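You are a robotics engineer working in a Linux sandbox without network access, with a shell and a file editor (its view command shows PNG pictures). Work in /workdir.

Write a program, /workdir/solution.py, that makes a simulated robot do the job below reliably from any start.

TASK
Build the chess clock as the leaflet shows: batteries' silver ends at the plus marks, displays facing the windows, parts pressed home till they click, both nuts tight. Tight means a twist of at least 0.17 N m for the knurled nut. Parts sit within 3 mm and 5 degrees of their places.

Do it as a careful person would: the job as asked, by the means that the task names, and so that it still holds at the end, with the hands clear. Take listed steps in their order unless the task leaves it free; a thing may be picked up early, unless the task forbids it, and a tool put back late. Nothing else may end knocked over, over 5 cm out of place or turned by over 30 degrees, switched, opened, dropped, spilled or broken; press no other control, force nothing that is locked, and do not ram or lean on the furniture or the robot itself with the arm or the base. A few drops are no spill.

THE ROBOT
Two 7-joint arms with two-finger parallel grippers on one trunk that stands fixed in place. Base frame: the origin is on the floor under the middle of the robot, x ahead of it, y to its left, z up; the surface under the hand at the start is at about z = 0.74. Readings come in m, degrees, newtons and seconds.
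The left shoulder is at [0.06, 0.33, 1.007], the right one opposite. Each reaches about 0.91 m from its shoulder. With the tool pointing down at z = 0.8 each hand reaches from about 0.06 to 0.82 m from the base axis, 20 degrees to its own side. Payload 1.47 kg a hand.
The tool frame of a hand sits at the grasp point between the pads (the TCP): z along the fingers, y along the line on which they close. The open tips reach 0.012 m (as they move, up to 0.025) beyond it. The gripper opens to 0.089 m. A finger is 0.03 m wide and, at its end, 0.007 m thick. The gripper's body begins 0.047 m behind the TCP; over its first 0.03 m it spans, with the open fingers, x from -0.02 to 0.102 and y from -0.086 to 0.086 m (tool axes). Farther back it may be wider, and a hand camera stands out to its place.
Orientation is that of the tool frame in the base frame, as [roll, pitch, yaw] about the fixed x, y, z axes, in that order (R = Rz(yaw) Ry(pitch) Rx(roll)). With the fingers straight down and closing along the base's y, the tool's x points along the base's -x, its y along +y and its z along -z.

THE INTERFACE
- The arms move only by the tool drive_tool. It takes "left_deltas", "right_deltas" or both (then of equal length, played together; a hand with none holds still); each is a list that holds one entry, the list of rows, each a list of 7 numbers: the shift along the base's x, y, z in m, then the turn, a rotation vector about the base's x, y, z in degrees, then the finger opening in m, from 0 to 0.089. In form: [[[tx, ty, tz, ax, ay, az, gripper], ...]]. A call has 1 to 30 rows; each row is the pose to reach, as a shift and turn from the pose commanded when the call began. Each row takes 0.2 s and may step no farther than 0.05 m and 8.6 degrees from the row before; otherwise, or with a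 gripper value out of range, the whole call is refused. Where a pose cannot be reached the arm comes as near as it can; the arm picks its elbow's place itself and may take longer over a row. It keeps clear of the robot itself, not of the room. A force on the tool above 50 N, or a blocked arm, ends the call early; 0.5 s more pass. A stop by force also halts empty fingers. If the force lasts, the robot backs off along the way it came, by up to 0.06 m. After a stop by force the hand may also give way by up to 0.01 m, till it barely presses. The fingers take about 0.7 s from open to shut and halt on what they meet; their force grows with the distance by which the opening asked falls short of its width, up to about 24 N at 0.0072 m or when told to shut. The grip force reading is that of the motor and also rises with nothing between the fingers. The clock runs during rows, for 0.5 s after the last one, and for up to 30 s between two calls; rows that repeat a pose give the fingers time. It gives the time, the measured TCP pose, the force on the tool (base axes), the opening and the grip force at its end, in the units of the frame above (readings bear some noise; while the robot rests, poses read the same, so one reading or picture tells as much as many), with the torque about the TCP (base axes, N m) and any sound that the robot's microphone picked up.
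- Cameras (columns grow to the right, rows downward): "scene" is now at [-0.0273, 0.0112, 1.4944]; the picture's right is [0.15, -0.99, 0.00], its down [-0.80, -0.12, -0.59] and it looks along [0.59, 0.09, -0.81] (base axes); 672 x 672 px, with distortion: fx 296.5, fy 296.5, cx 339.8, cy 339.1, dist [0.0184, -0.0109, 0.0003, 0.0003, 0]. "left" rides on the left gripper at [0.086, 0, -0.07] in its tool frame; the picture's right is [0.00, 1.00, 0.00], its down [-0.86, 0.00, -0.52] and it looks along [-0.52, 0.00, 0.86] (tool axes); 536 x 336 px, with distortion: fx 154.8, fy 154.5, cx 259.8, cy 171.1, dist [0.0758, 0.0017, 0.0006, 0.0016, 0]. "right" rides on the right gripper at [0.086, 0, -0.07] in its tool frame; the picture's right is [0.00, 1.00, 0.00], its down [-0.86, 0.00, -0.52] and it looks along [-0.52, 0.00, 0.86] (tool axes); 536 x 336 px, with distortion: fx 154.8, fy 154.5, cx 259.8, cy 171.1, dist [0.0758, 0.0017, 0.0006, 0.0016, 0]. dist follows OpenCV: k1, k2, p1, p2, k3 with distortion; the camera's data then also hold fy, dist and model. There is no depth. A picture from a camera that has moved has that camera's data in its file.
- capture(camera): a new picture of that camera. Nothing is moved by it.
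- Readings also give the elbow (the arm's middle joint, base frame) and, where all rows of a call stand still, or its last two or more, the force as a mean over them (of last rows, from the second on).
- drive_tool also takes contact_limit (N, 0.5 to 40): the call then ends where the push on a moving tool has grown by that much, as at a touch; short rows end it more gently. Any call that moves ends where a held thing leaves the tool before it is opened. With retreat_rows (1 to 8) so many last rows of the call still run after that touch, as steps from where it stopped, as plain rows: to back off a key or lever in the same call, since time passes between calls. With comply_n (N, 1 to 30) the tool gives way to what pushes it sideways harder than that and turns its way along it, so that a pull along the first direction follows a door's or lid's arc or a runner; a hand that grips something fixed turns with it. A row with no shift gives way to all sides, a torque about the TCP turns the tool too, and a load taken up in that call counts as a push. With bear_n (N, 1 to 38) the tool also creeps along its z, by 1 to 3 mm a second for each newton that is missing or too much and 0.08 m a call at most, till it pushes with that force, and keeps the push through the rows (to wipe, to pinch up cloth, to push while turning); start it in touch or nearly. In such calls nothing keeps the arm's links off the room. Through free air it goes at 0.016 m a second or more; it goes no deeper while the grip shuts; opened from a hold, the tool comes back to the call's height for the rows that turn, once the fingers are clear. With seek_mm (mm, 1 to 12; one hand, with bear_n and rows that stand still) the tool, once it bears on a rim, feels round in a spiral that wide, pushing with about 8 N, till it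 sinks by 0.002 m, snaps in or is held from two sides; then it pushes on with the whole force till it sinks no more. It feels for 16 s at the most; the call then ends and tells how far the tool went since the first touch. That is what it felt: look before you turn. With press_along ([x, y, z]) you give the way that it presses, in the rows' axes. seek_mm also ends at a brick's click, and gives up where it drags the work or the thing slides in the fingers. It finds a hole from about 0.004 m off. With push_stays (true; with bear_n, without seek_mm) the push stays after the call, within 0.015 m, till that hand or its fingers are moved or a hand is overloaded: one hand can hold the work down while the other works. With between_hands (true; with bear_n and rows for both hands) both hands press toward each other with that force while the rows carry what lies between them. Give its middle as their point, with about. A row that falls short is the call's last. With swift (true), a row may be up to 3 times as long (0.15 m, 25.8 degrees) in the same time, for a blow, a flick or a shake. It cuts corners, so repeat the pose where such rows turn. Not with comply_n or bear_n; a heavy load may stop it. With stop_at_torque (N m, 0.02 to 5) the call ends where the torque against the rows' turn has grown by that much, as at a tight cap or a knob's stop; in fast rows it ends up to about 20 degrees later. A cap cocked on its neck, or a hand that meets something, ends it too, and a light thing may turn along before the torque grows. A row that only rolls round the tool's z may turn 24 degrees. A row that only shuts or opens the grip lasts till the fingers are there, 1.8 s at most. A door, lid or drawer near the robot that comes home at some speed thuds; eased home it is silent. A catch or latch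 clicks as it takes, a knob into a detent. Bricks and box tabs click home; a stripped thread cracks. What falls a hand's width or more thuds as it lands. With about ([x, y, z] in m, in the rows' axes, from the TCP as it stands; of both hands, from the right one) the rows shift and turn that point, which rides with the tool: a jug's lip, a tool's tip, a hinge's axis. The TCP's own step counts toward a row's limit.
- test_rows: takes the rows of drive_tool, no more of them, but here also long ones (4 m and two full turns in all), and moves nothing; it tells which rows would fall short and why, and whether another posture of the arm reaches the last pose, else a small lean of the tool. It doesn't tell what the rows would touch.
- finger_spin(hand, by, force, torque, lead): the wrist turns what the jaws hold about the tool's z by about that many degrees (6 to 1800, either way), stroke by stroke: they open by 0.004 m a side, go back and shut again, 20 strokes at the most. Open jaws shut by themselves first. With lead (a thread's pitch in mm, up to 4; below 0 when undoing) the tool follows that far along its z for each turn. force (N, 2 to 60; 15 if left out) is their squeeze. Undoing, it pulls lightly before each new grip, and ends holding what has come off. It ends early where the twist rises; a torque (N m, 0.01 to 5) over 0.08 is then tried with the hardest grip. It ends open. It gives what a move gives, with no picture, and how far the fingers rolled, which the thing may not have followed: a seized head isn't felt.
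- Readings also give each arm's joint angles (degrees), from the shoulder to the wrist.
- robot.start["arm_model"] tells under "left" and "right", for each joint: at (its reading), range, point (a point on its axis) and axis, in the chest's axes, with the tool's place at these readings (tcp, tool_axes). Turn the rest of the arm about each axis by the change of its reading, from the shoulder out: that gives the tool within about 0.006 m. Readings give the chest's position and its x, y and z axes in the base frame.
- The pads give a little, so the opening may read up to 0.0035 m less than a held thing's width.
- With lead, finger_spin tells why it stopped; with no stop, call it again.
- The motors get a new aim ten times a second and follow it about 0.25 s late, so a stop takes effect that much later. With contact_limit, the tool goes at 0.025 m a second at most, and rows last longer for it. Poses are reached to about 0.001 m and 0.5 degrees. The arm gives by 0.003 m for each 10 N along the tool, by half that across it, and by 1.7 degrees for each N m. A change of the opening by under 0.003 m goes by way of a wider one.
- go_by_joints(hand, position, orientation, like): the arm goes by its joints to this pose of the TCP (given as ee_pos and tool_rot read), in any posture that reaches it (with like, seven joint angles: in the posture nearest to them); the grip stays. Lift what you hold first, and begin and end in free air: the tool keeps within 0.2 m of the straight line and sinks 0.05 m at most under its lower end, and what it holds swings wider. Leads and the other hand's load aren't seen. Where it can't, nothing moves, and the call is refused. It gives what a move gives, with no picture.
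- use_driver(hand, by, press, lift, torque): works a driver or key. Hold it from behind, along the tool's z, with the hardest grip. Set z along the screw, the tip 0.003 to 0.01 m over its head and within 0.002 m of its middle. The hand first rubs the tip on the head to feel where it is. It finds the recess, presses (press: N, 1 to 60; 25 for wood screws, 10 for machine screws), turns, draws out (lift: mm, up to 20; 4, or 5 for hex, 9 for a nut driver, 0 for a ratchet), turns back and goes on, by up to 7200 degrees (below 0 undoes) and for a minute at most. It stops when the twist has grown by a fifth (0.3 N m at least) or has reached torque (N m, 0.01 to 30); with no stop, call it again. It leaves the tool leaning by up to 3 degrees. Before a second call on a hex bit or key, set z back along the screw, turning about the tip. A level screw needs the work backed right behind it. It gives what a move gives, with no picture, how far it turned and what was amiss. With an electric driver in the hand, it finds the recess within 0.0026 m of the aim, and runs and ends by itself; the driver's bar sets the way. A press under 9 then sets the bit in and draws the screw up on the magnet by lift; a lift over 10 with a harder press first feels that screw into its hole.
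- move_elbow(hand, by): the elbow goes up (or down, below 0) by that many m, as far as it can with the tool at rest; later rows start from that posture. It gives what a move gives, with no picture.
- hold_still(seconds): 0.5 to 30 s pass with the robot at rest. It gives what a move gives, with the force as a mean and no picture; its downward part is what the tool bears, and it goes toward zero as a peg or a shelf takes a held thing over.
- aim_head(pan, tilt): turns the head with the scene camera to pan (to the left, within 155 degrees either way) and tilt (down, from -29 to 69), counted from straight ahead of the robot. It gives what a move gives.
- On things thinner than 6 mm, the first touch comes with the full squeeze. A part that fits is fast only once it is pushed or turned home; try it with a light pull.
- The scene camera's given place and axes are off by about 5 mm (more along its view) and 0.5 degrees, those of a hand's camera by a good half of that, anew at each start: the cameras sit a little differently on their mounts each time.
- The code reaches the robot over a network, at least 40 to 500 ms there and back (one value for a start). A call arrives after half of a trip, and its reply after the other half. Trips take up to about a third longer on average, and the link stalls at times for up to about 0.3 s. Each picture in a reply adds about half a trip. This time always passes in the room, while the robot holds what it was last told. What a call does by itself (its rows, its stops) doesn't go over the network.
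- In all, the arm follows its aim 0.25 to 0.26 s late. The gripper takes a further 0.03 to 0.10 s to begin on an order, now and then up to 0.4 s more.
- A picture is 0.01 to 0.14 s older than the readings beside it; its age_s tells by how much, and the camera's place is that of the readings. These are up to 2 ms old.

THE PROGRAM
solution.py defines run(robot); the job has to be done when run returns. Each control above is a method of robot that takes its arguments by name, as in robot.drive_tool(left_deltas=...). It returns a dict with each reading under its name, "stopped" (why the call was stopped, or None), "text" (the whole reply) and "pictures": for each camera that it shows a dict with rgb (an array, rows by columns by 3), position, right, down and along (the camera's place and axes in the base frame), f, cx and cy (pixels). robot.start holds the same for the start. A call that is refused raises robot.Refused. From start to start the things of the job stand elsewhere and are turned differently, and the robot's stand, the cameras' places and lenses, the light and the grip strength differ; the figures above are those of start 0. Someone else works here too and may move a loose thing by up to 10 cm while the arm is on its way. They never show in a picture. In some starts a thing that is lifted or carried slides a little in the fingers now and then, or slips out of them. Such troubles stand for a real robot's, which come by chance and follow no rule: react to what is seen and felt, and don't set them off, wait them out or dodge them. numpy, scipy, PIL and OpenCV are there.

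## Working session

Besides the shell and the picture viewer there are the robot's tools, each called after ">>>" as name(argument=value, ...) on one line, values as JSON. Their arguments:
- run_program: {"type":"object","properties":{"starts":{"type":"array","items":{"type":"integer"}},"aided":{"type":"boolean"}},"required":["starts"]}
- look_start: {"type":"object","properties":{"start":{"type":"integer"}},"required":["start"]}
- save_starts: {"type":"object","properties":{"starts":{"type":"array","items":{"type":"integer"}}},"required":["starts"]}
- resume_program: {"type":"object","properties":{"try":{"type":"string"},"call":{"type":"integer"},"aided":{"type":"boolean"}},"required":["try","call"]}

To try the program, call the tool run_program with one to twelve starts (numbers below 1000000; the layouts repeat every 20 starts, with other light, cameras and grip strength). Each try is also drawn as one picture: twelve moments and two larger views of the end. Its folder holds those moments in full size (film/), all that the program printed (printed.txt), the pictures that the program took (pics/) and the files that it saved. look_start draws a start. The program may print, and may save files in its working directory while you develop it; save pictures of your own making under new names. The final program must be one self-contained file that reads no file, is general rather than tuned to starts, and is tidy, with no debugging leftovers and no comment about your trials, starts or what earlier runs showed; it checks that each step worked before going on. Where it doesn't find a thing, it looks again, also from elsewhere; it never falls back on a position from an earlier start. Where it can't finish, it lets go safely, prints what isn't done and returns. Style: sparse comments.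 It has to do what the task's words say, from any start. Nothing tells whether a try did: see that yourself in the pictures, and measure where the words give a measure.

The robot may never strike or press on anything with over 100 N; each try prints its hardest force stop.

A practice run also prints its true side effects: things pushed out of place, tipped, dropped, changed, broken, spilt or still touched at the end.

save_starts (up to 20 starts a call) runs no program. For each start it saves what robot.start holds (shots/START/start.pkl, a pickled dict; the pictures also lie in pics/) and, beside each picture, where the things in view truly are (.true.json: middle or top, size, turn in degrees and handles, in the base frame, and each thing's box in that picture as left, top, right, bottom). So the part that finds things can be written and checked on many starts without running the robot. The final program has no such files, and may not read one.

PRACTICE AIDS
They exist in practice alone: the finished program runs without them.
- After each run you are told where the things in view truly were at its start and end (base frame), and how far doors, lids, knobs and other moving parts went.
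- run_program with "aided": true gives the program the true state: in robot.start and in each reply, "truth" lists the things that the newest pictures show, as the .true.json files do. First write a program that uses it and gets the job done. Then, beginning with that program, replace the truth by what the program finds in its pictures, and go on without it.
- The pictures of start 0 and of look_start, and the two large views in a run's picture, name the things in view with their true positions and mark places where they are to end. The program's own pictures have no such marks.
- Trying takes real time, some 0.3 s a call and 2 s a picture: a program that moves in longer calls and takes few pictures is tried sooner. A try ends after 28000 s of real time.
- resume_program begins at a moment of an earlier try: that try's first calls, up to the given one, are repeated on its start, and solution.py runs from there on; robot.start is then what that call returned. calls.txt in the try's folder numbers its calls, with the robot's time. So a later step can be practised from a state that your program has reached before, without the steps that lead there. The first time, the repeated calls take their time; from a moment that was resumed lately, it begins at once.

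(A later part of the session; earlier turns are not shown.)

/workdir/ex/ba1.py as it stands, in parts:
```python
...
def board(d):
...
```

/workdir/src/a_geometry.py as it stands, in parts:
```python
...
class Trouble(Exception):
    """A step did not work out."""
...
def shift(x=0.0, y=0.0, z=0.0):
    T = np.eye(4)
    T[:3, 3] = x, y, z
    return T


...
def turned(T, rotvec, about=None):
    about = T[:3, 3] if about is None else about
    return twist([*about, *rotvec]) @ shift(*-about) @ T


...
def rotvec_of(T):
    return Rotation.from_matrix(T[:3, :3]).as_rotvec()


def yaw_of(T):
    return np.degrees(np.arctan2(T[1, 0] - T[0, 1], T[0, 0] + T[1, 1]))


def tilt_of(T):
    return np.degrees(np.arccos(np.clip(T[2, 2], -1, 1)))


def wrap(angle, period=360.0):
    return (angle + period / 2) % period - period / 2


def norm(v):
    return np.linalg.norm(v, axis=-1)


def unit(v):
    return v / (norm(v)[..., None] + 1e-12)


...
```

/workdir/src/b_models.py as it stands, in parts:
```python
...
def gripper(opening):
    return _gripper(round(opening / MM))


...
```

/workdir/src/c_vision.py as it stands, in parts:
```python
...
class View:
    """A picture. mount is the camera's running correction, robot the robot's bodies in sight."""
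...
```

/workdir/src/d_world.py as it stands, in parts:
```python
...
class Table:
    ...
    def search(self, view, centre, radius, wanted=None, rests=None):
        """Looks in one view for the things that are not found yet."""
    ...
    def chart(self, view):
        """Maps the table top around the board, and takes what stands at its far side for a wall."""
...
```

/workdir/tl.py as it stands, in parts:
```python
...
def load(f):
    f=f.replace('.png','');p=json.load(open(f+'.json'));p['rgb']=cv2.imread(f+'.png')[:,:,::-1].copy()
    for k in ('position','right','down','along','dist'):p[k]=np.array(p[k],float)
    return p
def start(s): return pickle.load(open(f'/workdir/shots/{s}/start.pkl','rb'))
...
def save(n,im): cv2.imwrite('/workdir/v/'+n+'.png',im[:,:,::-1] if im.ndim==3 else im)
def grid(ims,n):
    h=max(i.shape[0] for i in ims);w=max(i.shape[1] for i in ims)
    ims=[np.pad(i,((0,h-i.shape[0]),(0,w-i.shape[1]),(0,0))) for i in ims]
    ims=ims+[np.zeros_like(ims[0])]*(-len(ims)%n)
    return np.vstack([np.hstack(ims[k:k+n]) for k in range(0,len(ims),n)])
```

```bash
cd /workdir && cat tl.py ex/base.py ex/t_scene.py; cat solution.py | head -120
```

```text
import pickle,json,cv2,numpy as np,glob,os
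def ray(p,u,v):
    K=np.array([[p['f'],0,p['cx']],[0,p['fy'],p['cy']],[0,0,1.]])
    xy=cv2.undistortPointsIter(np.array([[[u,v]]],float),K,np.array(p['dist'],float),None,None,(3,50,1e-9))[0,0]
    d=xy[0]*np.array(p['right'])+xy[1]*np.array(p['down'])+np.array(p['along'])
    return d/np.linalg.norm(d)
def atz(p,u,v,z):
    d=ray(p,u,v);o=np.array(p['position']);return o+d*(z-o[2])/d[2]
def tri(obs):
    A=np.zeros((3,3));b=np.zeros(3)
    for p,u,v in obs:
        d=ray(p,u,v);M=np.eye(3)-np.outer(d,d);A+=M;b+=M@np.array(p['position'])
    return np.linalg.solve(A,b)
def proj(p,P):
    P=np.asarray(P,float)-np.array(p['position'])
    z=P@np.array(p['along']);x=P@np.array(p['right'])/z;y=P@np.array(p['down'])/z
    k1,k2,p1,p2,k3=p['dist'];r2=x*x+y*y;k=1+k1*r2+k2*r2*r2
    return np.stack([(x*k+2*p1*x*y+p2*(r2+2*x*x))*p['f']+p['cx'],(y*k+p1*(r2+2*y*y)+2*p2*x*y)*p['fy']+p['cy']],-1)
def load(f):
    f=f.replace('.png','');p=json.load(open(f+'.json'));p['rgb']=cv2.imread(f+'.png')[:,:,::-1].copy()
    for k in ('position','right','down','along','dist'):p[k]=np.array(p[k],float)
    return p
def start(s): return pickle.load(open(f'/workdir/shots/{s}/start.pkl','rb'))
def warp(p,o,ex,ey,w,h,res):
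    I,J=np.meshgrid(np.arange(int(h/res))*res,np.arange(int(w/res))*res,indexing='ij')
    uv=proj(p,np.array(o)+J[...,None]*np.array(ex)+I[...,None]*np.array(ey)).astype('f')
    return cv2.remap(p['rgb'],uv[...,0],uv[...,1],cv2.INTER_CUBIC)
def save(n,im): cv2.imwrite('/workdir/v/'+n+'.png',im[:,:,::-1] if im.ndim==3 else im)
def grid(ims,n):
    h=max(i.shape[0] for i in ims);w=max(i.shape[1] for i in ims)
    ims=[np.pad(i,((0,h-i.shape[0]),(0,w-i.shape[1]),(0,0))) for i in ims]
    ims=ims+[np.zeros_like(ims[0])]*(-len(ims)%n)
    return np.vstack([np.hstack(ims[k:k+n]) for k in range(0,len(ims),n)])
import numpy as np, cv2, time, pickle
from scipy.spatial.transform import Rotation as Rot

def tool(yaw=0., lean=0.):
    return Rot.from_euler('z', yaw, degrees=True) * Rot.from_euler('y', lean, degrees=True) * Rot.from_euler('xyz', [180, 0, 180], degrees=True)

class Arm:
    def __init__(s, robot, side):
        s.r = robot; s.side = side; s.take(robot.start); s.p = s.pos.copy(); s.R = s.rot; s.g = min(s.width, .089)
    def take(s, o):
        s.o = o
        s.pos = np.array(o[s.side + '_ee_pos']); s.rot = Rot.from_euler('xyz', o[s.side + '_tool_rot'], degrees=True)
        s.width = o[s.side + '_width']; s.f = np.array(o[s.side + '_ft_force'])
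    def rows(s, rows, **k):
        o = s.r.drive_tool(**{s.side + '_deltas': [[[float(x) for x in r] for r in rows]]}, **k)
        s.take(o)
        if o['stopped'] or 'bear_n' in k:
            print('STOP', o['stopped']); s.p = s.pos.copy(); s.R = s.rot
        else:
            s.p = s.p + rows[-1][:3]; s.R = Rot.from_rotvec(rows[-1][3:6], degrees=True) * s.R
        if np.linalg.norm(s.p-s.pos)>.012 or (s.R*s.rot.inv()).magnitude()>.06:
            print('SHORT',s.p,s.pos,[l for l in o['text'].split('\n') if l.split(':')[0] not in s.r.start]); s.p = s.pos.copy(); s.R = s.rot
        s.g = rows[-1][6]
        return o
    def go(s, p=None, R=None, g=None, v=.04, hold=2, **k):
        p = s.p if p is None else np.array(p, float); R = s.R if R is None else R; g = s.g if g is None else g
        while True:
            d = p - s.p; w = (R * s.R.inv()).as_rotvec(degrees=True)
            n = max(1, int(np.ceil(max(np.linalg.norm(d) / v, np.linalg.norm(w) / 8))))
            rows = [[*(d * min(i, n) / n), *(w * min(i, n) / n), g] for i in range(1, min(n + hold, 30) + 1)]
            o = s.rows(rows, **k)
            if n <= 30 or o['stopped']: return o
import sys,time;sys.path[:0]=['/workdir']
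import tl,json,io,contextlib
exec(''.join(open(f'/workdir/src/{n}.py').read() for n in('a_geometry','b_models','c_vision','d_world')))
ims=[]
for s in range(20):
    d=tl.start(s);rob=[(gripper(.089),pose(d[h+'_ee_pos'])@DOWN) for h in('left','right')]
    v=View(d['pictures']['scene'],np.zeros(6),rob);T=Table();t0=time.time();T.chart(v)
    o=io.StringIO()
    with contextlib.redirect_stdout(o):T.search(v,[.55,0],.75)
    sc={l[6:].split(' 0.')[0].split(' 1.')[0]:l.split('[')[0].split()[-1] for l in o.getvalue().splitlines()}
    tr=json.load(open(f'shots/{s}/pics/000_scene.true.json'))['things'];bad=[]
    for t in T.things:
        if t.pose is None:bad.append('MISS '+t.name);continue
        c=[x for x in tr if t.name.split()[-1] in x['name'] and ('panel' not in t.name or t.name==x['name'])]
        if c and 'yellow' not in t.name:
            e=min(norm(t.middle-x['centre']) for x in c)
            if e>.028:bad.append(f'OFF {t.name} {e:.3f}')
    print(s,round(time.time()-t0,1),T.board.pose[:2,3].round(3),round(yaw_of(T.board.pose)),bad,{k:x for k,x in sc.items() if float(x)<.72})
    im=np.clip(T.plan.rgb*150,0,255).astype(np.uint8);im[T.top==0]//=3
    for t in T.things:
        if t.pose is not None:
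            c=(t.middle-T.plan.grid[0,0])/.004;cv2.circle(im,(int(c[1]),int(c[0])),5,(255,0,255))
    ims.append(im[100:310][::-1,::-1])
tl.save('a',tl.grid(ims,4))
import numpy as np, cv2, time, pickle
from scipy.spatial.transform import Rotation as Rot

def tool(yaw=0., lean=0.):
    return Rot.from_euler('z', yaw, degrees=True) * Rot.from_euler('y', lean, degrees=True) * Rot.from_euler('xyz', [180, 0, 180], degrees=True)

class Arm:
    def __init__(s, robot, side):
        s.r = robot; s.side = side; s.take(robot.start); s.p = s.pos.copy(); s.R = s.rot; s.g = min(s.width, .089)
    def take(s, o):
        s.o = o
        s.pos = np.array(o[s.side + '_ee_pos']); s.rot = Rot.from_euler('xyz', o[s.side + '_tool_rot'], degrees=True)
        s.width = o[s.side + '_width']; s.f = np.array(o[s.side + '_ft_force'])
    def rows(s, rows, **k):
        o = s.r.drive_tool(**{s.side + '_deltas': [[[float(x) for x in r] for r in rows]]}, **k)
        s.take(o)
        if o['stopped'] or 'bear_n' in k:
            print('STOP', o['stopped']); s.p = s.pos.copy(); s.R = s.rot
        else:
            s.p = s.p + rows[-1][:3]; s.R = Rot.from_rotvec(rows[-1][3:6], degrees=True) * s.R
        if np.linalg.norm(s.p-s.pos)>.012 or (s.R*s.rot.inv()).magnitude()>.06:
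            print('SHORT',s.p,s.pos,[l for l in o['text'].split('\n') if l.split(':')[0] not in s.r.start]); s.p = s.pos.copy(); s.R = s.rot
        s.g = rows[-1][6]
        return o
    def go(s, p=None, R=None, g=None, v=.04, hold=2, **k):
        p = s.p if p is None else np.array(p, float); R = s.R if R is None else R; g = s.g if g is None else g
        while True:
            d = p - s.p; w = (R * s.R.inv()).as_rotvec(degrees=True)
            n = max(1, int(np.ceil(max(np.linalg.norm(d) / v, np.linalg.norm(w) / 8))))
            rows = [[*(d * min(i, n) / n), *(w * min(i, n) / n), g] for i in range(1, min(n + hold, 30) + 1)]
            o = s.rows(rows, **k)
            if n <= 30 or o['stopped']: return o

def run(robot):
    np.set_printoptions(precision=2,suppress=True,linewidth=200)
    L, R = Arm(robot, 'left'), Arm(robot, 'right')
    log={}
    def rec(tag): log.setdefault(tag,[]).append(np.r_[L.p,L.pos,(L.rot*L.R.inv()).as_rotvec(degrees=True),L.o['left_elbow'],L.o['t']])
    R.go([.45,-.3,1.0],tool(-90));R.go([.45,-.25,.95],tool(-90,100));print(R.o['right_joint angles'])
    L.go([.5,.1,.95],tool(90));L.go([.5,.1,.95],tool(180));L.go([.55,.1,.9],tool(270))
    for ax in range(3):
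        for d in [.0001]*20+[-.0001]*20:
            L.go(L.p+np.eye(3)[ax]*d,hold=0);rec(f'ax{ax}')
    for i in range(30): L.go(L.p+[0,0,-.001],hold=0);rec('down')
    rng=np.random.default_rng(0)
    for i in range(12):
        L.go(np.array([.55,.1,.88])+rng.uniform(-.02,.02,3));rec('before')
        L.rows([[*(np.array([1,1,.5])*a*(-1)**k*1e-3),*(np.array([.2,.2,.5])*a*(-1)**k),.089] for k,a in enumerate(np.linspace(2,0,12))]);rec('after')
    for i in range(12):
        L.go(np.array([.55,.1,.88])+rng.uniform(-.02,.02,3));L.go([.55,.1,.87]);L.go([.55,.1,.86],v=.005);rec('repeat')
    pickle.dump(log,open('log.pkl','wb'))
    cam=R.p+R.R.apply([.086,0,-.07])
    for g in (.089,.025,.004):
        L.go(cam+[0,.16,-.04],tool(270),g,hold=5);robot.capture(camera='right');robot.capture(camera='left')
    L.go(cam+[0,.16,-.04],tool(180),hold=3);robot.capture(camera='right')
```

View /workdir/start0/pics/000_scene.png

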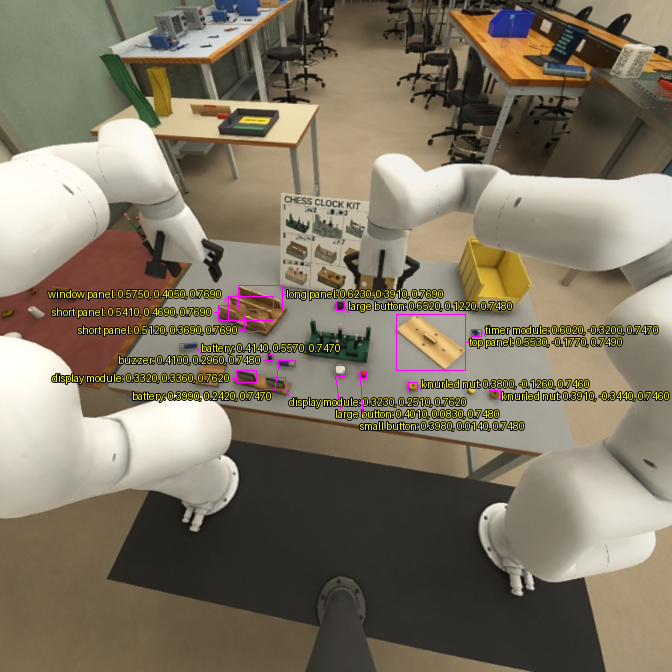

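```bash
cd /workdir && python3 -c "
import tl,json
d=tl.start(0)
print(d['text'])
print(d.keys())
print(json.dumps(d['arm_model'],indent=0,default=str)[:3500].replace('\n',''))
print({k:v for k,v in d['pictures']['left'].items() if k!='rgb'})
print(open('shots/0/pics/000_scene.true.json').read()[:6000].replace('\n','').replace('  ',''))
"
```

```text
t: 0.0
left_ee_pos: [0.4284, 0.4124, 1.0463]
left_tool_rot: [180.0, 0.0, 180.0]
left_ft_force: [0.2, 0.0, -0.1]
left_ft_torque: [0.0, -0.01, 0.02]
left_width: 0.0887
left_grip_force: 0.1
left_joint angles: [-30.1, -20.5, 14.7, 123.7, 5.2, 76.3, 162.5]
left_elbow: [0.0194, 0.2889, 1.2965]
right_ee_pos: [0.5166, 0.0043, 0.9859]
right_tool_rot: [180.0, 0.0, 180.0]
right_ft_force: [-0.7, 0.3, -0.3]
right_ft_torque: [-0.02, 0.02, 0.01]
right_width: 0.0886
right_grip_force: 0.2
right_joint angles: [17.7, 19.2, 22.2, 90.6, -7.6, 71.7, -138.8]
right_elbow: [0.1891, -0.2666, 1.2682]
chest position: [0.0, -0.0, 1.007]
chest axes: [[1.0, -0.0002, 0.0], [0.0002, 1.0, 0.0], [0.0, 0.0, 1.0]]
head pan, tilt: [8.5, 53.7]
dict_keys(['stopped', 'text', 't', 'left_ee_pos', 'left_tool_rot', 'left_ft_force', 'left_ft_torque', 'left_width', 'left_grip_force', 'left_joint angles', 'left_elbow', 'right_ee_pos', 'right_tool_rot', 'right_ft_force', 'right_ft_torque', 'right_width', 'right_grip_force', 'right_joint angles', 'right_elbow', 'chest position', 'chest axes', 'head pan, tilt', 'pictures', 'arm_model'])
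{"left": {"at": [-30.05,-20.52,14.68,123.67,5.25,76.29,162.48],"range": [[-175.0,175.0],[-116.0,118.0],[-175.0,175.0],[-3.0,181.0],[-175.0,175.0],[-95.0,178.0],[-175.0,175.0]],"point": [[0.06,0.33,0.0],[0.06,0.33,0.0],[-0.0289,0.2786,0.2744],[0.0189,0.2909,0.2922],[0.3558,0.3897,0.286],[0.3558,0.3897,0.286],[0.4283,0.4126,0.189]],"axis": [[0.0,0.0,-1.0],[-0.5008,0.8656,0.0],[0.3034,0.1755,-0.9366],[-0.279,0.9562,0.0889],[-0.9265,-0.2923,0.2371],[-0.3009,0.9537,0.0],[0.0,0.0,1.0]],"slides": [false,false,false,false,false,false,false],"tcp": [0.4283,0.4126,0.0392],"tool_axes": [[-1.0,0.0002,0.0],[0.0002,1.0,0.0],[0.0,0.0,-1.0]]},"right": {"at": [17.68,19.24,22.24,90.57,-7.56,71.67,-138.8],"range": [[-175.0,175.0],[-116.0,118.0],[-175.0,175.0],[-3.0,181.0],[-175.0,175.0],[-95.0,178.0],[-175.0,175.0]],"point": [[0.06,-0.33,0.0],[0.06,-0.33,0.0],[0.152,-0.3007,0.2766],[0.1897,-0.2678,0.2606],[0.4593,-0.0455,0.2259],[0.4593,-0.0455,0.2259],[0.5165,0.0045,0.1289]],"axis": [[0.0,0.0,1.0],[-0.3037,0.9528,0.0],[0.3139,0.1001,0.9442],[-0.6216,0.7733,0.1247],[0.7145,0.625,-0.3144],[-0.6585,0.7526,-0.0002],[0.0002,0.0,-1.0]],"slides": [false,false,false,false,false,false,false],"tcp": [0.5165,0.0045,-0.0209],"tool_axes": [[-1.0,0.0002,-0.0002],[0.0002,1.0,0.0],[0.0002,0.0,-1.0]]}}
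{'position': array([0.3423, 0.4128, 1.1165]), 'right': array([8.e-04, 1.e+00, 0.e+00]), 'down': array([ 8.556e-01, -8.000e-04,  5.176e-01]), 'along': array([ 5.176e-01, -4.000e-04, -8.556e-01]), 'f': 154.8, 'cx': 259.8, 'cy': 171.1, 'fy': 154.5, 'dist': array([0.0758, 0.0017, 0.0006, 0.0016, 0.    ]), 'model': 'radial', 'age_s': 0.039}
{"time_s": 0.0, "things": [{"name": "window panel", "centre": [0.575, 0.405, 0.769], "size": [0.163, 0.004, 0.05], "yaw": -106.0, "tilt": 0, "foot_top_z": [0.744, 0.794], "box": [228, 296, 273, 320]}, {"name": "long panel", "centre": [0.623, 0.391, 0.769], "size": [0.163, 0.004, 0.05], "yaw": -106.0, "tilt": 0, "foot_top_z": [0.744, 0.794], "box": [238, 285, 282, 309]}, {"name": "short panel", "centre": [0.541, 0.469, 0.769], "size": [0.07, 0.004, 0.05], "yaw": -106.0, "tilt": 0, "foot_top_z": [0.744, 0.794], "box": [218, 305, 239, 320]}, {"name": "short panel", "centre": [0.512, 0.369, 0.769], "size": [0.07, 0.004, 0.05], "yaw": -106.0, "tilt": 0, "foot_top_z": [0.744, 0.794], "box": [244, 315, 267, 331]}, {"name": "top panel", "centre": [0.553, -0.177, 0.749], "size": [0.194, 0.1, 0.019], "yaw": -131.0, "tilt": 0, "foot_top_z": [0.74, 0.759], "box": [396, 314, 465, 370]}, {"name": "timer module", "centre": [0.602, -0.32, 0.747], "size": [0.024, 0.016, 0.013], "yaw": -145.0, "tilt": 0, "foot_top_z": [0.74, 0.753], "box": [471, 329, 481, 336]}, {"name": "buzzer", "centre": [0.41, 0.296, 0.748], "size": [0.015, 0.015, 0.016], "yaw": -109.0, "tilt": 0, "foot_top_z": [0.74, 0.756], "box": [267, 354, 273, 360]}, {"name": "battery", "centre": [0.399, 0.242, 0.747], "size": [0.05, 0.014, 0.014], "yaw": -91.0, "tilt": 0, "foot_top_z": [0.74, 0.754], "box": [278, 360, 295, 367]}, {"name": "display module", "centre": [0.332, 0.336, 0.762], "size":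 [0.052, 0.007, 0.038], "yaw": -96.0, "tilt": 0, "foot_top_z": [0.743, 0.781], "box": [236, 370, 256, 382]}, {"name": "battery", "centre": [0.414, 0.557, 0.747], "size": [0.05, 0.014, 0.014], "yaw": 112.0, "tilt": 0, "foot_top_z": [0.74, 0.754], "box": [179, 343, 197, 349]}, {"name": "display module", "centre": [0.323, 0.251, 0.762], "size": [0.052, 0.007, 0.038], "yaw": -96.0, "tilt": 0, "foot_top_z": [0.743, 0.781], "box": [265, 377, 285, 389]}, {"name": "knurled nut", "centre": [0.38, -0.126, 0.746], "size": [0.025, 0.025, 0.013], "yaw": -55.0, "tilt": 0, "foot_top_z": [0.74, 0.753], "box": [408, 382, 417, 391]}, {"name": "knurled nut", "centre": [0.391, -0.344, 0.746], "size": [0.025, 0.025, 0.013], "yaw": 54.0, "tilt": 0, "foot_top_z": [0.74, 0.753], "box": [489, 390, 500, 399]}, {"name": "large button", "centre": [0.401, 0.083, 0.748], "size": [0.03, 0.03, 0.016], "yaw": 116.0, "tilt": 0, "foot_top_z": [0.74, 0.756], "box": [335, 365, 345, 376]}, {"name": "large button", "centre": [0.652, 0.122, 0.748], "size": [0.03, 0.03, 0.016], "yaw": -139.0, "tilt": 0, "foot_top_z": [0.74, 0.756], "box": [336, 301, 344, 310]}, {"name": "small button", "centre": [0.398, 0.014, 0.748], "size": [0.017, 0.017, 0.016], "yaw": 22.0, "tilt": 0, "foot_top_z": [0.74, 0.756], "box": [360, 371, 366, 378]}]}
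```

```bash
cd /workdir && ls keep/006 | grep png | tr '\n' ' '; python3 -c "
import tl,glob,cv2
fs=sorted(glob.glob('keep/006/*.png'))[3:]
ims=[tl.load(f)['rgb'] for f in fs if 'left' in f]
print(len(ims))
tl.save('a',tl.grid(ims[:12],3))
fs=sorted(glob.glob('keep/005a/*.png'))[3:]
ims=[tl.load(f)['rgb'] for f in fs]
tl.save('b',tl.grid([ims[i] for i in (0,2,8,11,14,20,33,37,40)],3))
"
```

```text
000_left.png 000_right.png 000_scene.png 004_left.png 006_left.png 008_left.png 011_left.png 031_right.png 034_right.png 037_right.png 039_right.png 046_right.png 047_left.png 050_right.png 051_left.png 054_right.png 055_left.png 057_right.png 058_left.png 061_right.png 062_scene.png 064_scene.png 066_left.png 068_left.png 071_left.png 076_right.png 078_right.png 081_right.png 082_left.png 089_scene.png 091_scene.png 093_left.png 095_left.png 097_left.png 103_right.png 105_right.png 107_right.png 108_left.png 115_scene.png 117_scene.png 119_left.png 121_left.png 123_left.png 128_right.png 130_right.png 133_right.png 134_left.png 141_scene.png 143_scene.png 145_left.png 147_left.png 149_left.png 154_right.png 156_right.png 158_right.png 159_left.png 166_scene.png 168_scene.png 170_left.png 172_left.png 174_left.png 179_right.png 181_right.png 183_right.png 184_left.png 191_scene.png 193_scene.png 195_left.png 197_left.png 199_left.png 204_right.png 206_right.png 208_right.png 209_left.png 216_scene.png 218_scene.png 220_left.png 222_left.png 224_left.png 228_right.png 229_left.png 36
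```

View /workdir/v/a.png

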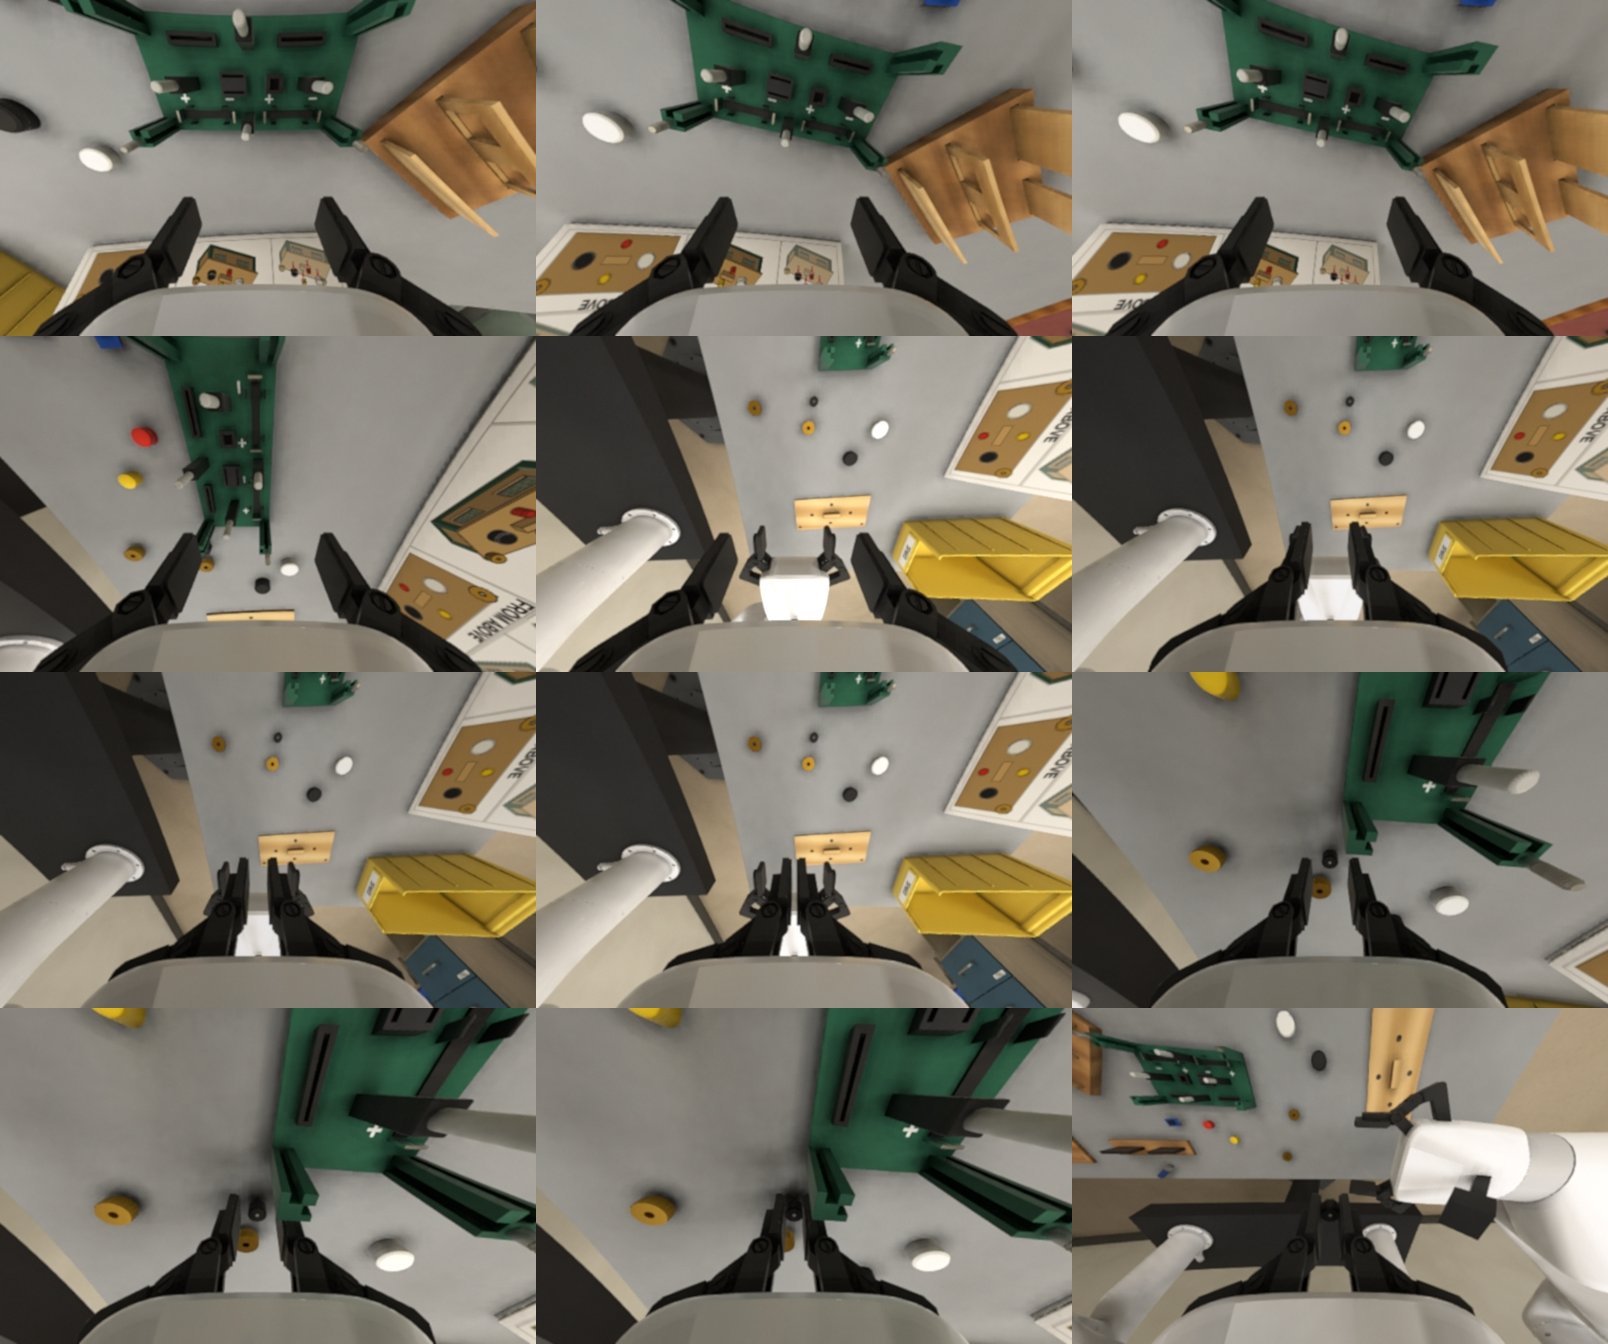

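View /workdir/v/b.png

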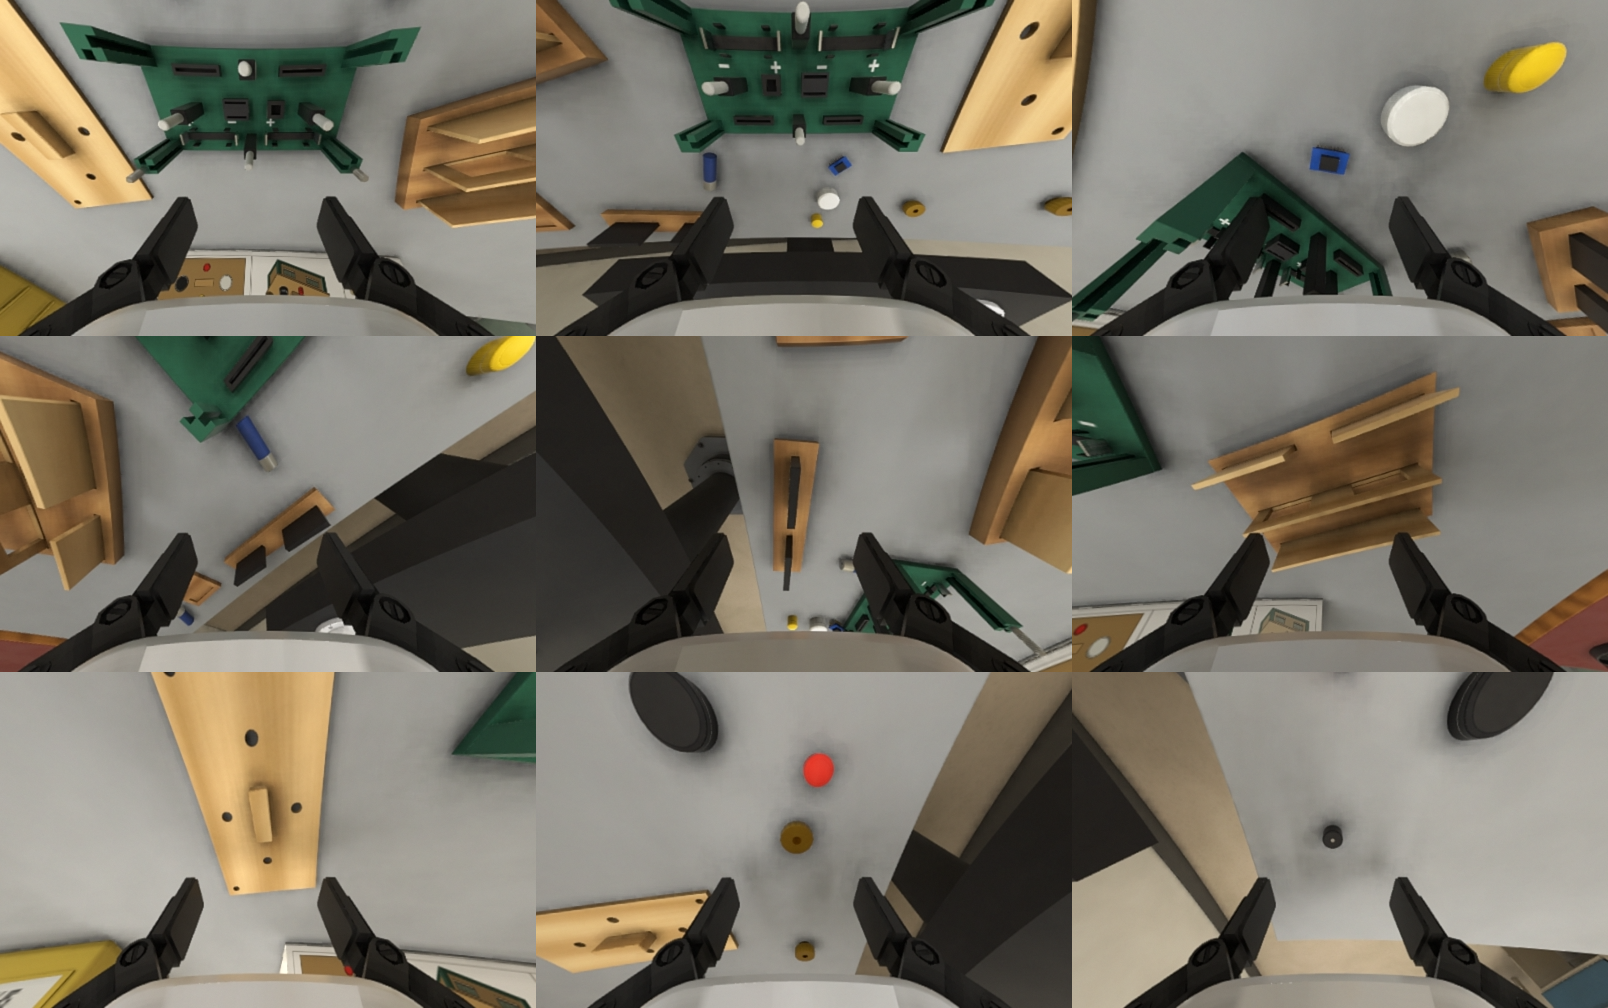

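```bash
cd /workdir && cat > ex/reach.py <<'E'
import json,glob,numpy as np
for s in range(20):
    T={}
    for f in glob.glob(f'shots/{s}/pics/*.true.json'):
        for t in json.load(open(f))['things']: T[(t['name'],tuple(t['centre']))]=t
    o=[]
    for t in T.values():
        c=np.array(t['centre'][:2]);d=[c-[.06,y] for y in(.33,-.33)];d=min(d,key=np.linalg.norm);r=np.linalg.norm(d)
        if r>.69 or r<.27:o.append(f"{t['name']} {c} r={r:.3f} rel={(t['yaw']-np.degrees(np.arctan2(d[1],d[0]))+90)%180-90:.0f}")
    print(s,len(T),'; '.join(o))
E
python3 ex/reach.py; ls runs runs/008* | head -30
```

```text
0 16 
1 16 
2 16 long panel [0.77  0.293] r=0.711 rel=-73; top panel [ 0.802 -0.186] r=0.756 rel=-15; timer module [ 0.707 -0.086] r=0.691 rel=-7; buzzer [0.73  0.047] r=0.727 rel=-24
3 16 
4 16 
5 16 battery [0.713 0.032] r=0.718 rel=71
6 16 long panel [0.784 0.323] r=0.724 rel=88
7 16 buzzer [ 0.709 -0.048] r=0.708 rel=-70; battery [0.741 0.048] r=0.737 rel=0; large button [ 0.724 -0.126] r=0.695 rel=-68
8 16 
9 16 top panel [ 0.792 -0.205] r=0.743 rel=57; large button [0.775 0.102] r=0.750 rel=80; large button [ 0.827 -0.032] r=0.823 rel=-34
10 16 timer module [0.689 0.024] r=0.699 rel=26; small button [ 0.732 -0.006] r=0.746 rel=-38
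11 16 
12 16 window panel [0.751 0.28 ] r=0.693 rel=-81; long panel [0.8   0.284] r=0.741 rel=-81; timer module [ 0.754 -0.048] r=0.749 rel=75
13 16 long panel [0.781 0.304] r=0.721 rel=81; top panel [ 0.777 -0.11 ] r=0.750 rel=67
14 16 
15 16 knurled nut [ 0.305 -0.345] r=0.245 rel=13
16 16 
17 16 
18 16 large button [ 0.754 -0.374] r=0.695 rel=44
19 16 timer module [ 0.767 -0.3  ] r=0.708 rel=-58; battery [0.772 0.032] r=0.772 rel=22
runs:
003_start0
004_start11
005_start23
005_start3
006_start4
007_start4
008_start24

runs/008_start24:
calls.txt
film
film.png
log.pkl
pics
printed.txt
solution.py
```

```bash
cd /workdir && cat > src/e_robot.py <<'E'
# ---------------------------------------------------------------- the robot

ARM_SPAN, WRIST_BACK, WRIST_ASIDE = 0.636, 0.247, 0.076


class Rig:
    """The robot and its latest readings."""

    def __init__(self, robot):
        self.robot, self.reading = robot, dict(robot.start)
        self.hands = [Hand(self, 'left', 1), Hand(self, 'right', -1)]

    def call(self, control, **arguments):
        reply = getattr(self.robot, control)(**arguments)
        self.reading.update(reply)
        return reply

    def look(self, camera, mount):
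        picture = self.call('capture', camera=camera)['pictures'][camera]
        return View(picture, mount, [(gripper(hand.read('width')), hand.pose) for hand in self.hands])


class Hand:
    """A posture is x, y, z, the camera's bearing from the shoulder's side, and the lean about x and y."""

    def __init__(self, rig, side, sign):
        self.rig, self.side, self.sign = rig, side, sign
        self.shoulder = np.add(rig.reading['chest position'], rig.reading['arm_model'][side]['point'][0])
        self.mount = np.zeros(6)
        self.aim, self.opening = self.pose, min(self.read('width'), 0.089)

    def read(self, name):
        return self.rig.reading[f'{self.side}_{name}']

    @property
    def pose(self):
        return pose(self.read('ee_pos'), *self.read('tool_rot')[::-1])

    def look(self):
        return self.rig.look(self.side, self.mount)

    def azimuth(self, at):
        return np.degrees(np.arctan2(at[1] - self.shoulder[1], at[0] - self.shoulder[0]))

    def posture(self, T):
        lean = unit(np.cross(-UP, T[:3, 2])) * tilt_of(T @ DOWN)
        yaw = yaw_of(turned(T, -np.radians(lean)) @ DOWN)
        return np.array([*T[:3, 3], (yaw - self.azimuth(T[:3, 3])) % 360, *lean[:2]])

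    def posed(self, posture):
        return turned(pose(posture[:3], posture[3] + self.azimuth(posture)) @ DOWN, np.radians([*posture[4:], 0]))

    def radial(self, azimuth, radius, z, lean=0.0):
        """The pose with a straight wrist and the fingers leaning outward."""
        return pose([*self.shoulder[:2], z], azimuth) @ pose([radius, 0, 0], 180, lean) @ DOWN

    def reaches(self, T):
        flange = T[:3, 3] - WRIST_BACK * T[:3, 2] - self.shoulder
        along = flange @ T[:3, 2]
        span = np.hypot(along, norm(flange - along * T[:3, 2]) - WRIST_ASIDE)
        return 0.15 < span < ARM_SPAN and 25 < self.posture(T)[3] < 335

    def drive(self, poses, opening=None, **options):
        """Plays the poses as rows; tells whether they ran to their end."""
        self.opening = self.opening if opening is None else opening
        rows = [[*(T[:3, 3] - self.aim[:3, 3]), *np.degrees(rotvec_of(T @ inv(self.aim))), self.opening]
                for T in poses]
        reply = self.rig.call('drive_tool', **{f'{self.side}_deltas': [np.array(rows).tolist()]}, **options)
        miss = inv(poses[-1]) @ self.pose
        arrived = not reply['stopped'] and norm(miss[:3, 3]) < 0.008 and norm(rotvec_of(miss)) < 0.04
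        self.aim = poses[-1] if arrived and 'bear_n' not in options else self.pose
        return arrived

    def path(self, waypoints, step):
        here, poses = self.posture(self.aim), []
        by_joint = 180 + self.sign * self.read('joint angles')[6]
        here[3] = by_joint + wrap(here[3] - by_joint)
        for there in map(self.posture, waypoints):
            count = int(norm(there[:3] - here[:3]) / step) + 1
            while True:
                leg = [self.posed(p) for p in np.linspace(here, there, count + 1)]
                if all(norm(rotvec_of(b @ inv(a))) < np.radians(7.9) for a, b in zip(leg, leg[1:])):
                    break
                count += 1 + count // 8
            here, poses = there, poses + leg[1:]
        return poses

    def go(self, *waypoints, opening=None, step=0.035):
        poses = self.path(waypoints, step) + [waypoints[-1]] * 2
        for first in range(0, len(poses), 22):
            if not self.drive(poses[first:first + 22], opening):
                raise Trouble(f'the {self.side} hand did not arrive: {self.rig.reading["stopped"] or "out of reach"}')

    def travel(self, goal, height, opening=None):
        """Goes up to that height, across and down again."""
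        up, over = (shift(z=max(0, height - T[2, 3])) @ T for T in (self.aim, goal))
        if opening is not None and self.aim[2, 3] < height - 0.01:
            self.go(up)
        self.go(up, over, goal, opening=opening)

    def grip(self, opening):
        self.drive([self.aim] * 2, opening)


E
cat > src/z_debug.py <<'E'


import pickle as _pickle  #dbg
class _Recorder:  #dbg
    def __init__(self, robot):  #dbg
        self._r, self.start, self.Refused, self.n = robot, robot.start, robot.Refused, 0  #dbg
        self._f = open('record.pkl', 'wb'); self._dump('start', {}, robot.start)  #dbg
    def _dump(self, name, args, o):  #dbg
        o = dict(o); o['pictures'] = {c: {k: v for k, v in p.items() if k != 'rgb'} for c, p in o.get('pictures', {}).items()}  #dbg
        _pickle.dump((name, args, o), self._f); self._f.flush()  #dbg
    def __getattr__(self, name):  #dbg
        def f(**a):  #dbg
            o = getattr(self._r, name)(**a); self._dump(name, a, o); self.n += 1; _N[0] = self.n  #dbg
            extra = [l for l in o['text'].split('\n') if l.split(':')[0] not in self.start and 'joints allow' not in l and 'mean' not in l[:40] and l.strip()]  #dbg
            opt = {k: (round(v, 2) if isinstance(v, float) else v) for k, v in a.items() if 'deltas' not in k and k != 'press_along'}  #dbg
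            if name != 'capture' and (extra or opt):  #dbg
                s = a.get('hand') or ('left' if 'left_deltas' in a else 'right')  #dbg
                print(f'   [{self.n}] {name[:6]} {s[0]} {opt} F{o[s + "_ft_force"]} w{o[s + "_width"]}', ' | '.join(extra)[:420])  #dbg
            return o  #dbg
        return f  #dbg
_N = [0]  #dbg
def _log(*a): print(f'[{_N[0]}]', *a)  #dbg
def _d(T): return ' '.join(f'{v:.2f}' for v in [*(T[:3, 3] / MM), *np.degrees(rotvec_of(T))])  #dbg
def _show(*a, **k): pass  #dbg
_run = run  #dbg
def run(robot):  #dbg
    import contextlib, traceback  #dbg
    np.set_printoptions(precision=4, suppress=True, linewidth=200)  #dbg
    with open('log.txt', 'w', buffering=1) as f, contextlib.redirect_stdout(f):  #dbg
        try: _run(_Recorder(robot))  #dbg
        except Exception: print(traceback.format_exc())  #dbg
    print(''.join(open('log.txt').readlines()[-2:])[-300:])  #dbg
E
cat > build.sh <<'E'
#!/bin/bash
# ./build.sh -> dev build ; ./build.sh final -> stripped
cd /workdir
if [ "$1" = final ]; then cat src/[a-y]_*.py | grep -v '#dbg$' > solution.py; else cat src/*.py > solution.py; fi
python3 -c "import ast;ast.parse(open('solution.py').read())" && wc -l solution.py
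E
chmod +x build.sh
cat > src/f_job.py <<'E'
def run(robot):
    rig, table = Rig(robot), Table()
    for hand in rig.hands:
        hand.travel(hand.radial(50 * hand.sign, 0.36, 1.0), 0.98, 0.0)
    rig.call('aim_head', pan=0, tilt=52)
    view = rig.look('scene', np.zeros(6))
    table.chart(view)
    table.search(view, [0.55, 0], 0.75, [table.board])
    B = table.board.pose
    for hand in rig.hands:
        hand.travel(hand.radial(hand.azimuth(B[:3, 3]), min(0.6, norm((B[:3, 3] - hand.shoulder)[:2]) - 0.04), 0.9), 0.9)
        hand.look()
        for psi, lean in ((45, -15), (135, 20), (225, -15), (315, 20)):
            T = pose(B[:3, 3] + [0, 0, 0.03], hand.azimuth(B[:3, 3]) + psi, lean) @ DOWN @ shift(-0.04, 0, -0.105)
            print(psi, lean, hand.reaches(T), T[2, 3])
            if hand.reaches(T):
                hand.go(T)
                hand.look()
        for dx, dy in ((0.7, 0.0), (0.7, 0.35), (0.42, 0.0), (0.42, 0.35)):
            spot = np.array([dx, B[1, 3] + dy * hand.sign])
            r = norm(spot - hand.shoulder[:2])
            hand.go(hand.radial(hand.azimuth(spot), np.clip(r - 0.05, 0.3, 0.74), 0.89, np.clip((r - 0.3) * 100, 0, 20)))
            hand.look()
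        for r in (0.70, 0.71, 0.715, 0.72, 0.3, 0.25, 0.22, 0.2):
            T = hand.radial(-20 * hand.sign, r, 0.77)
            o = robot.test_rows(**{hand.side + '_deltas': [[[*map(float, T[:3, 3] - hand.aim[:3, 3]), *map(float, np.degrees(rotvec_of(T @ inv(hand.aim)))), 0.0]]]}) if False else robot._r.test_rows(**{hand.side + '_deltas': [[[*map(float, T[:3, 3] - hand.aim[:3, 3]), *map(float, np.degrees(rotvec_of(T @ inv(hand.aim)))), 0.0]]]})
            print(r, o['text'][:300])
        hand.travel(hand.radial(50 * hand.sign, 0.36, 1.0), 0.9, 0.0)
E
./build.sh
```

```text
774 solution.py
```

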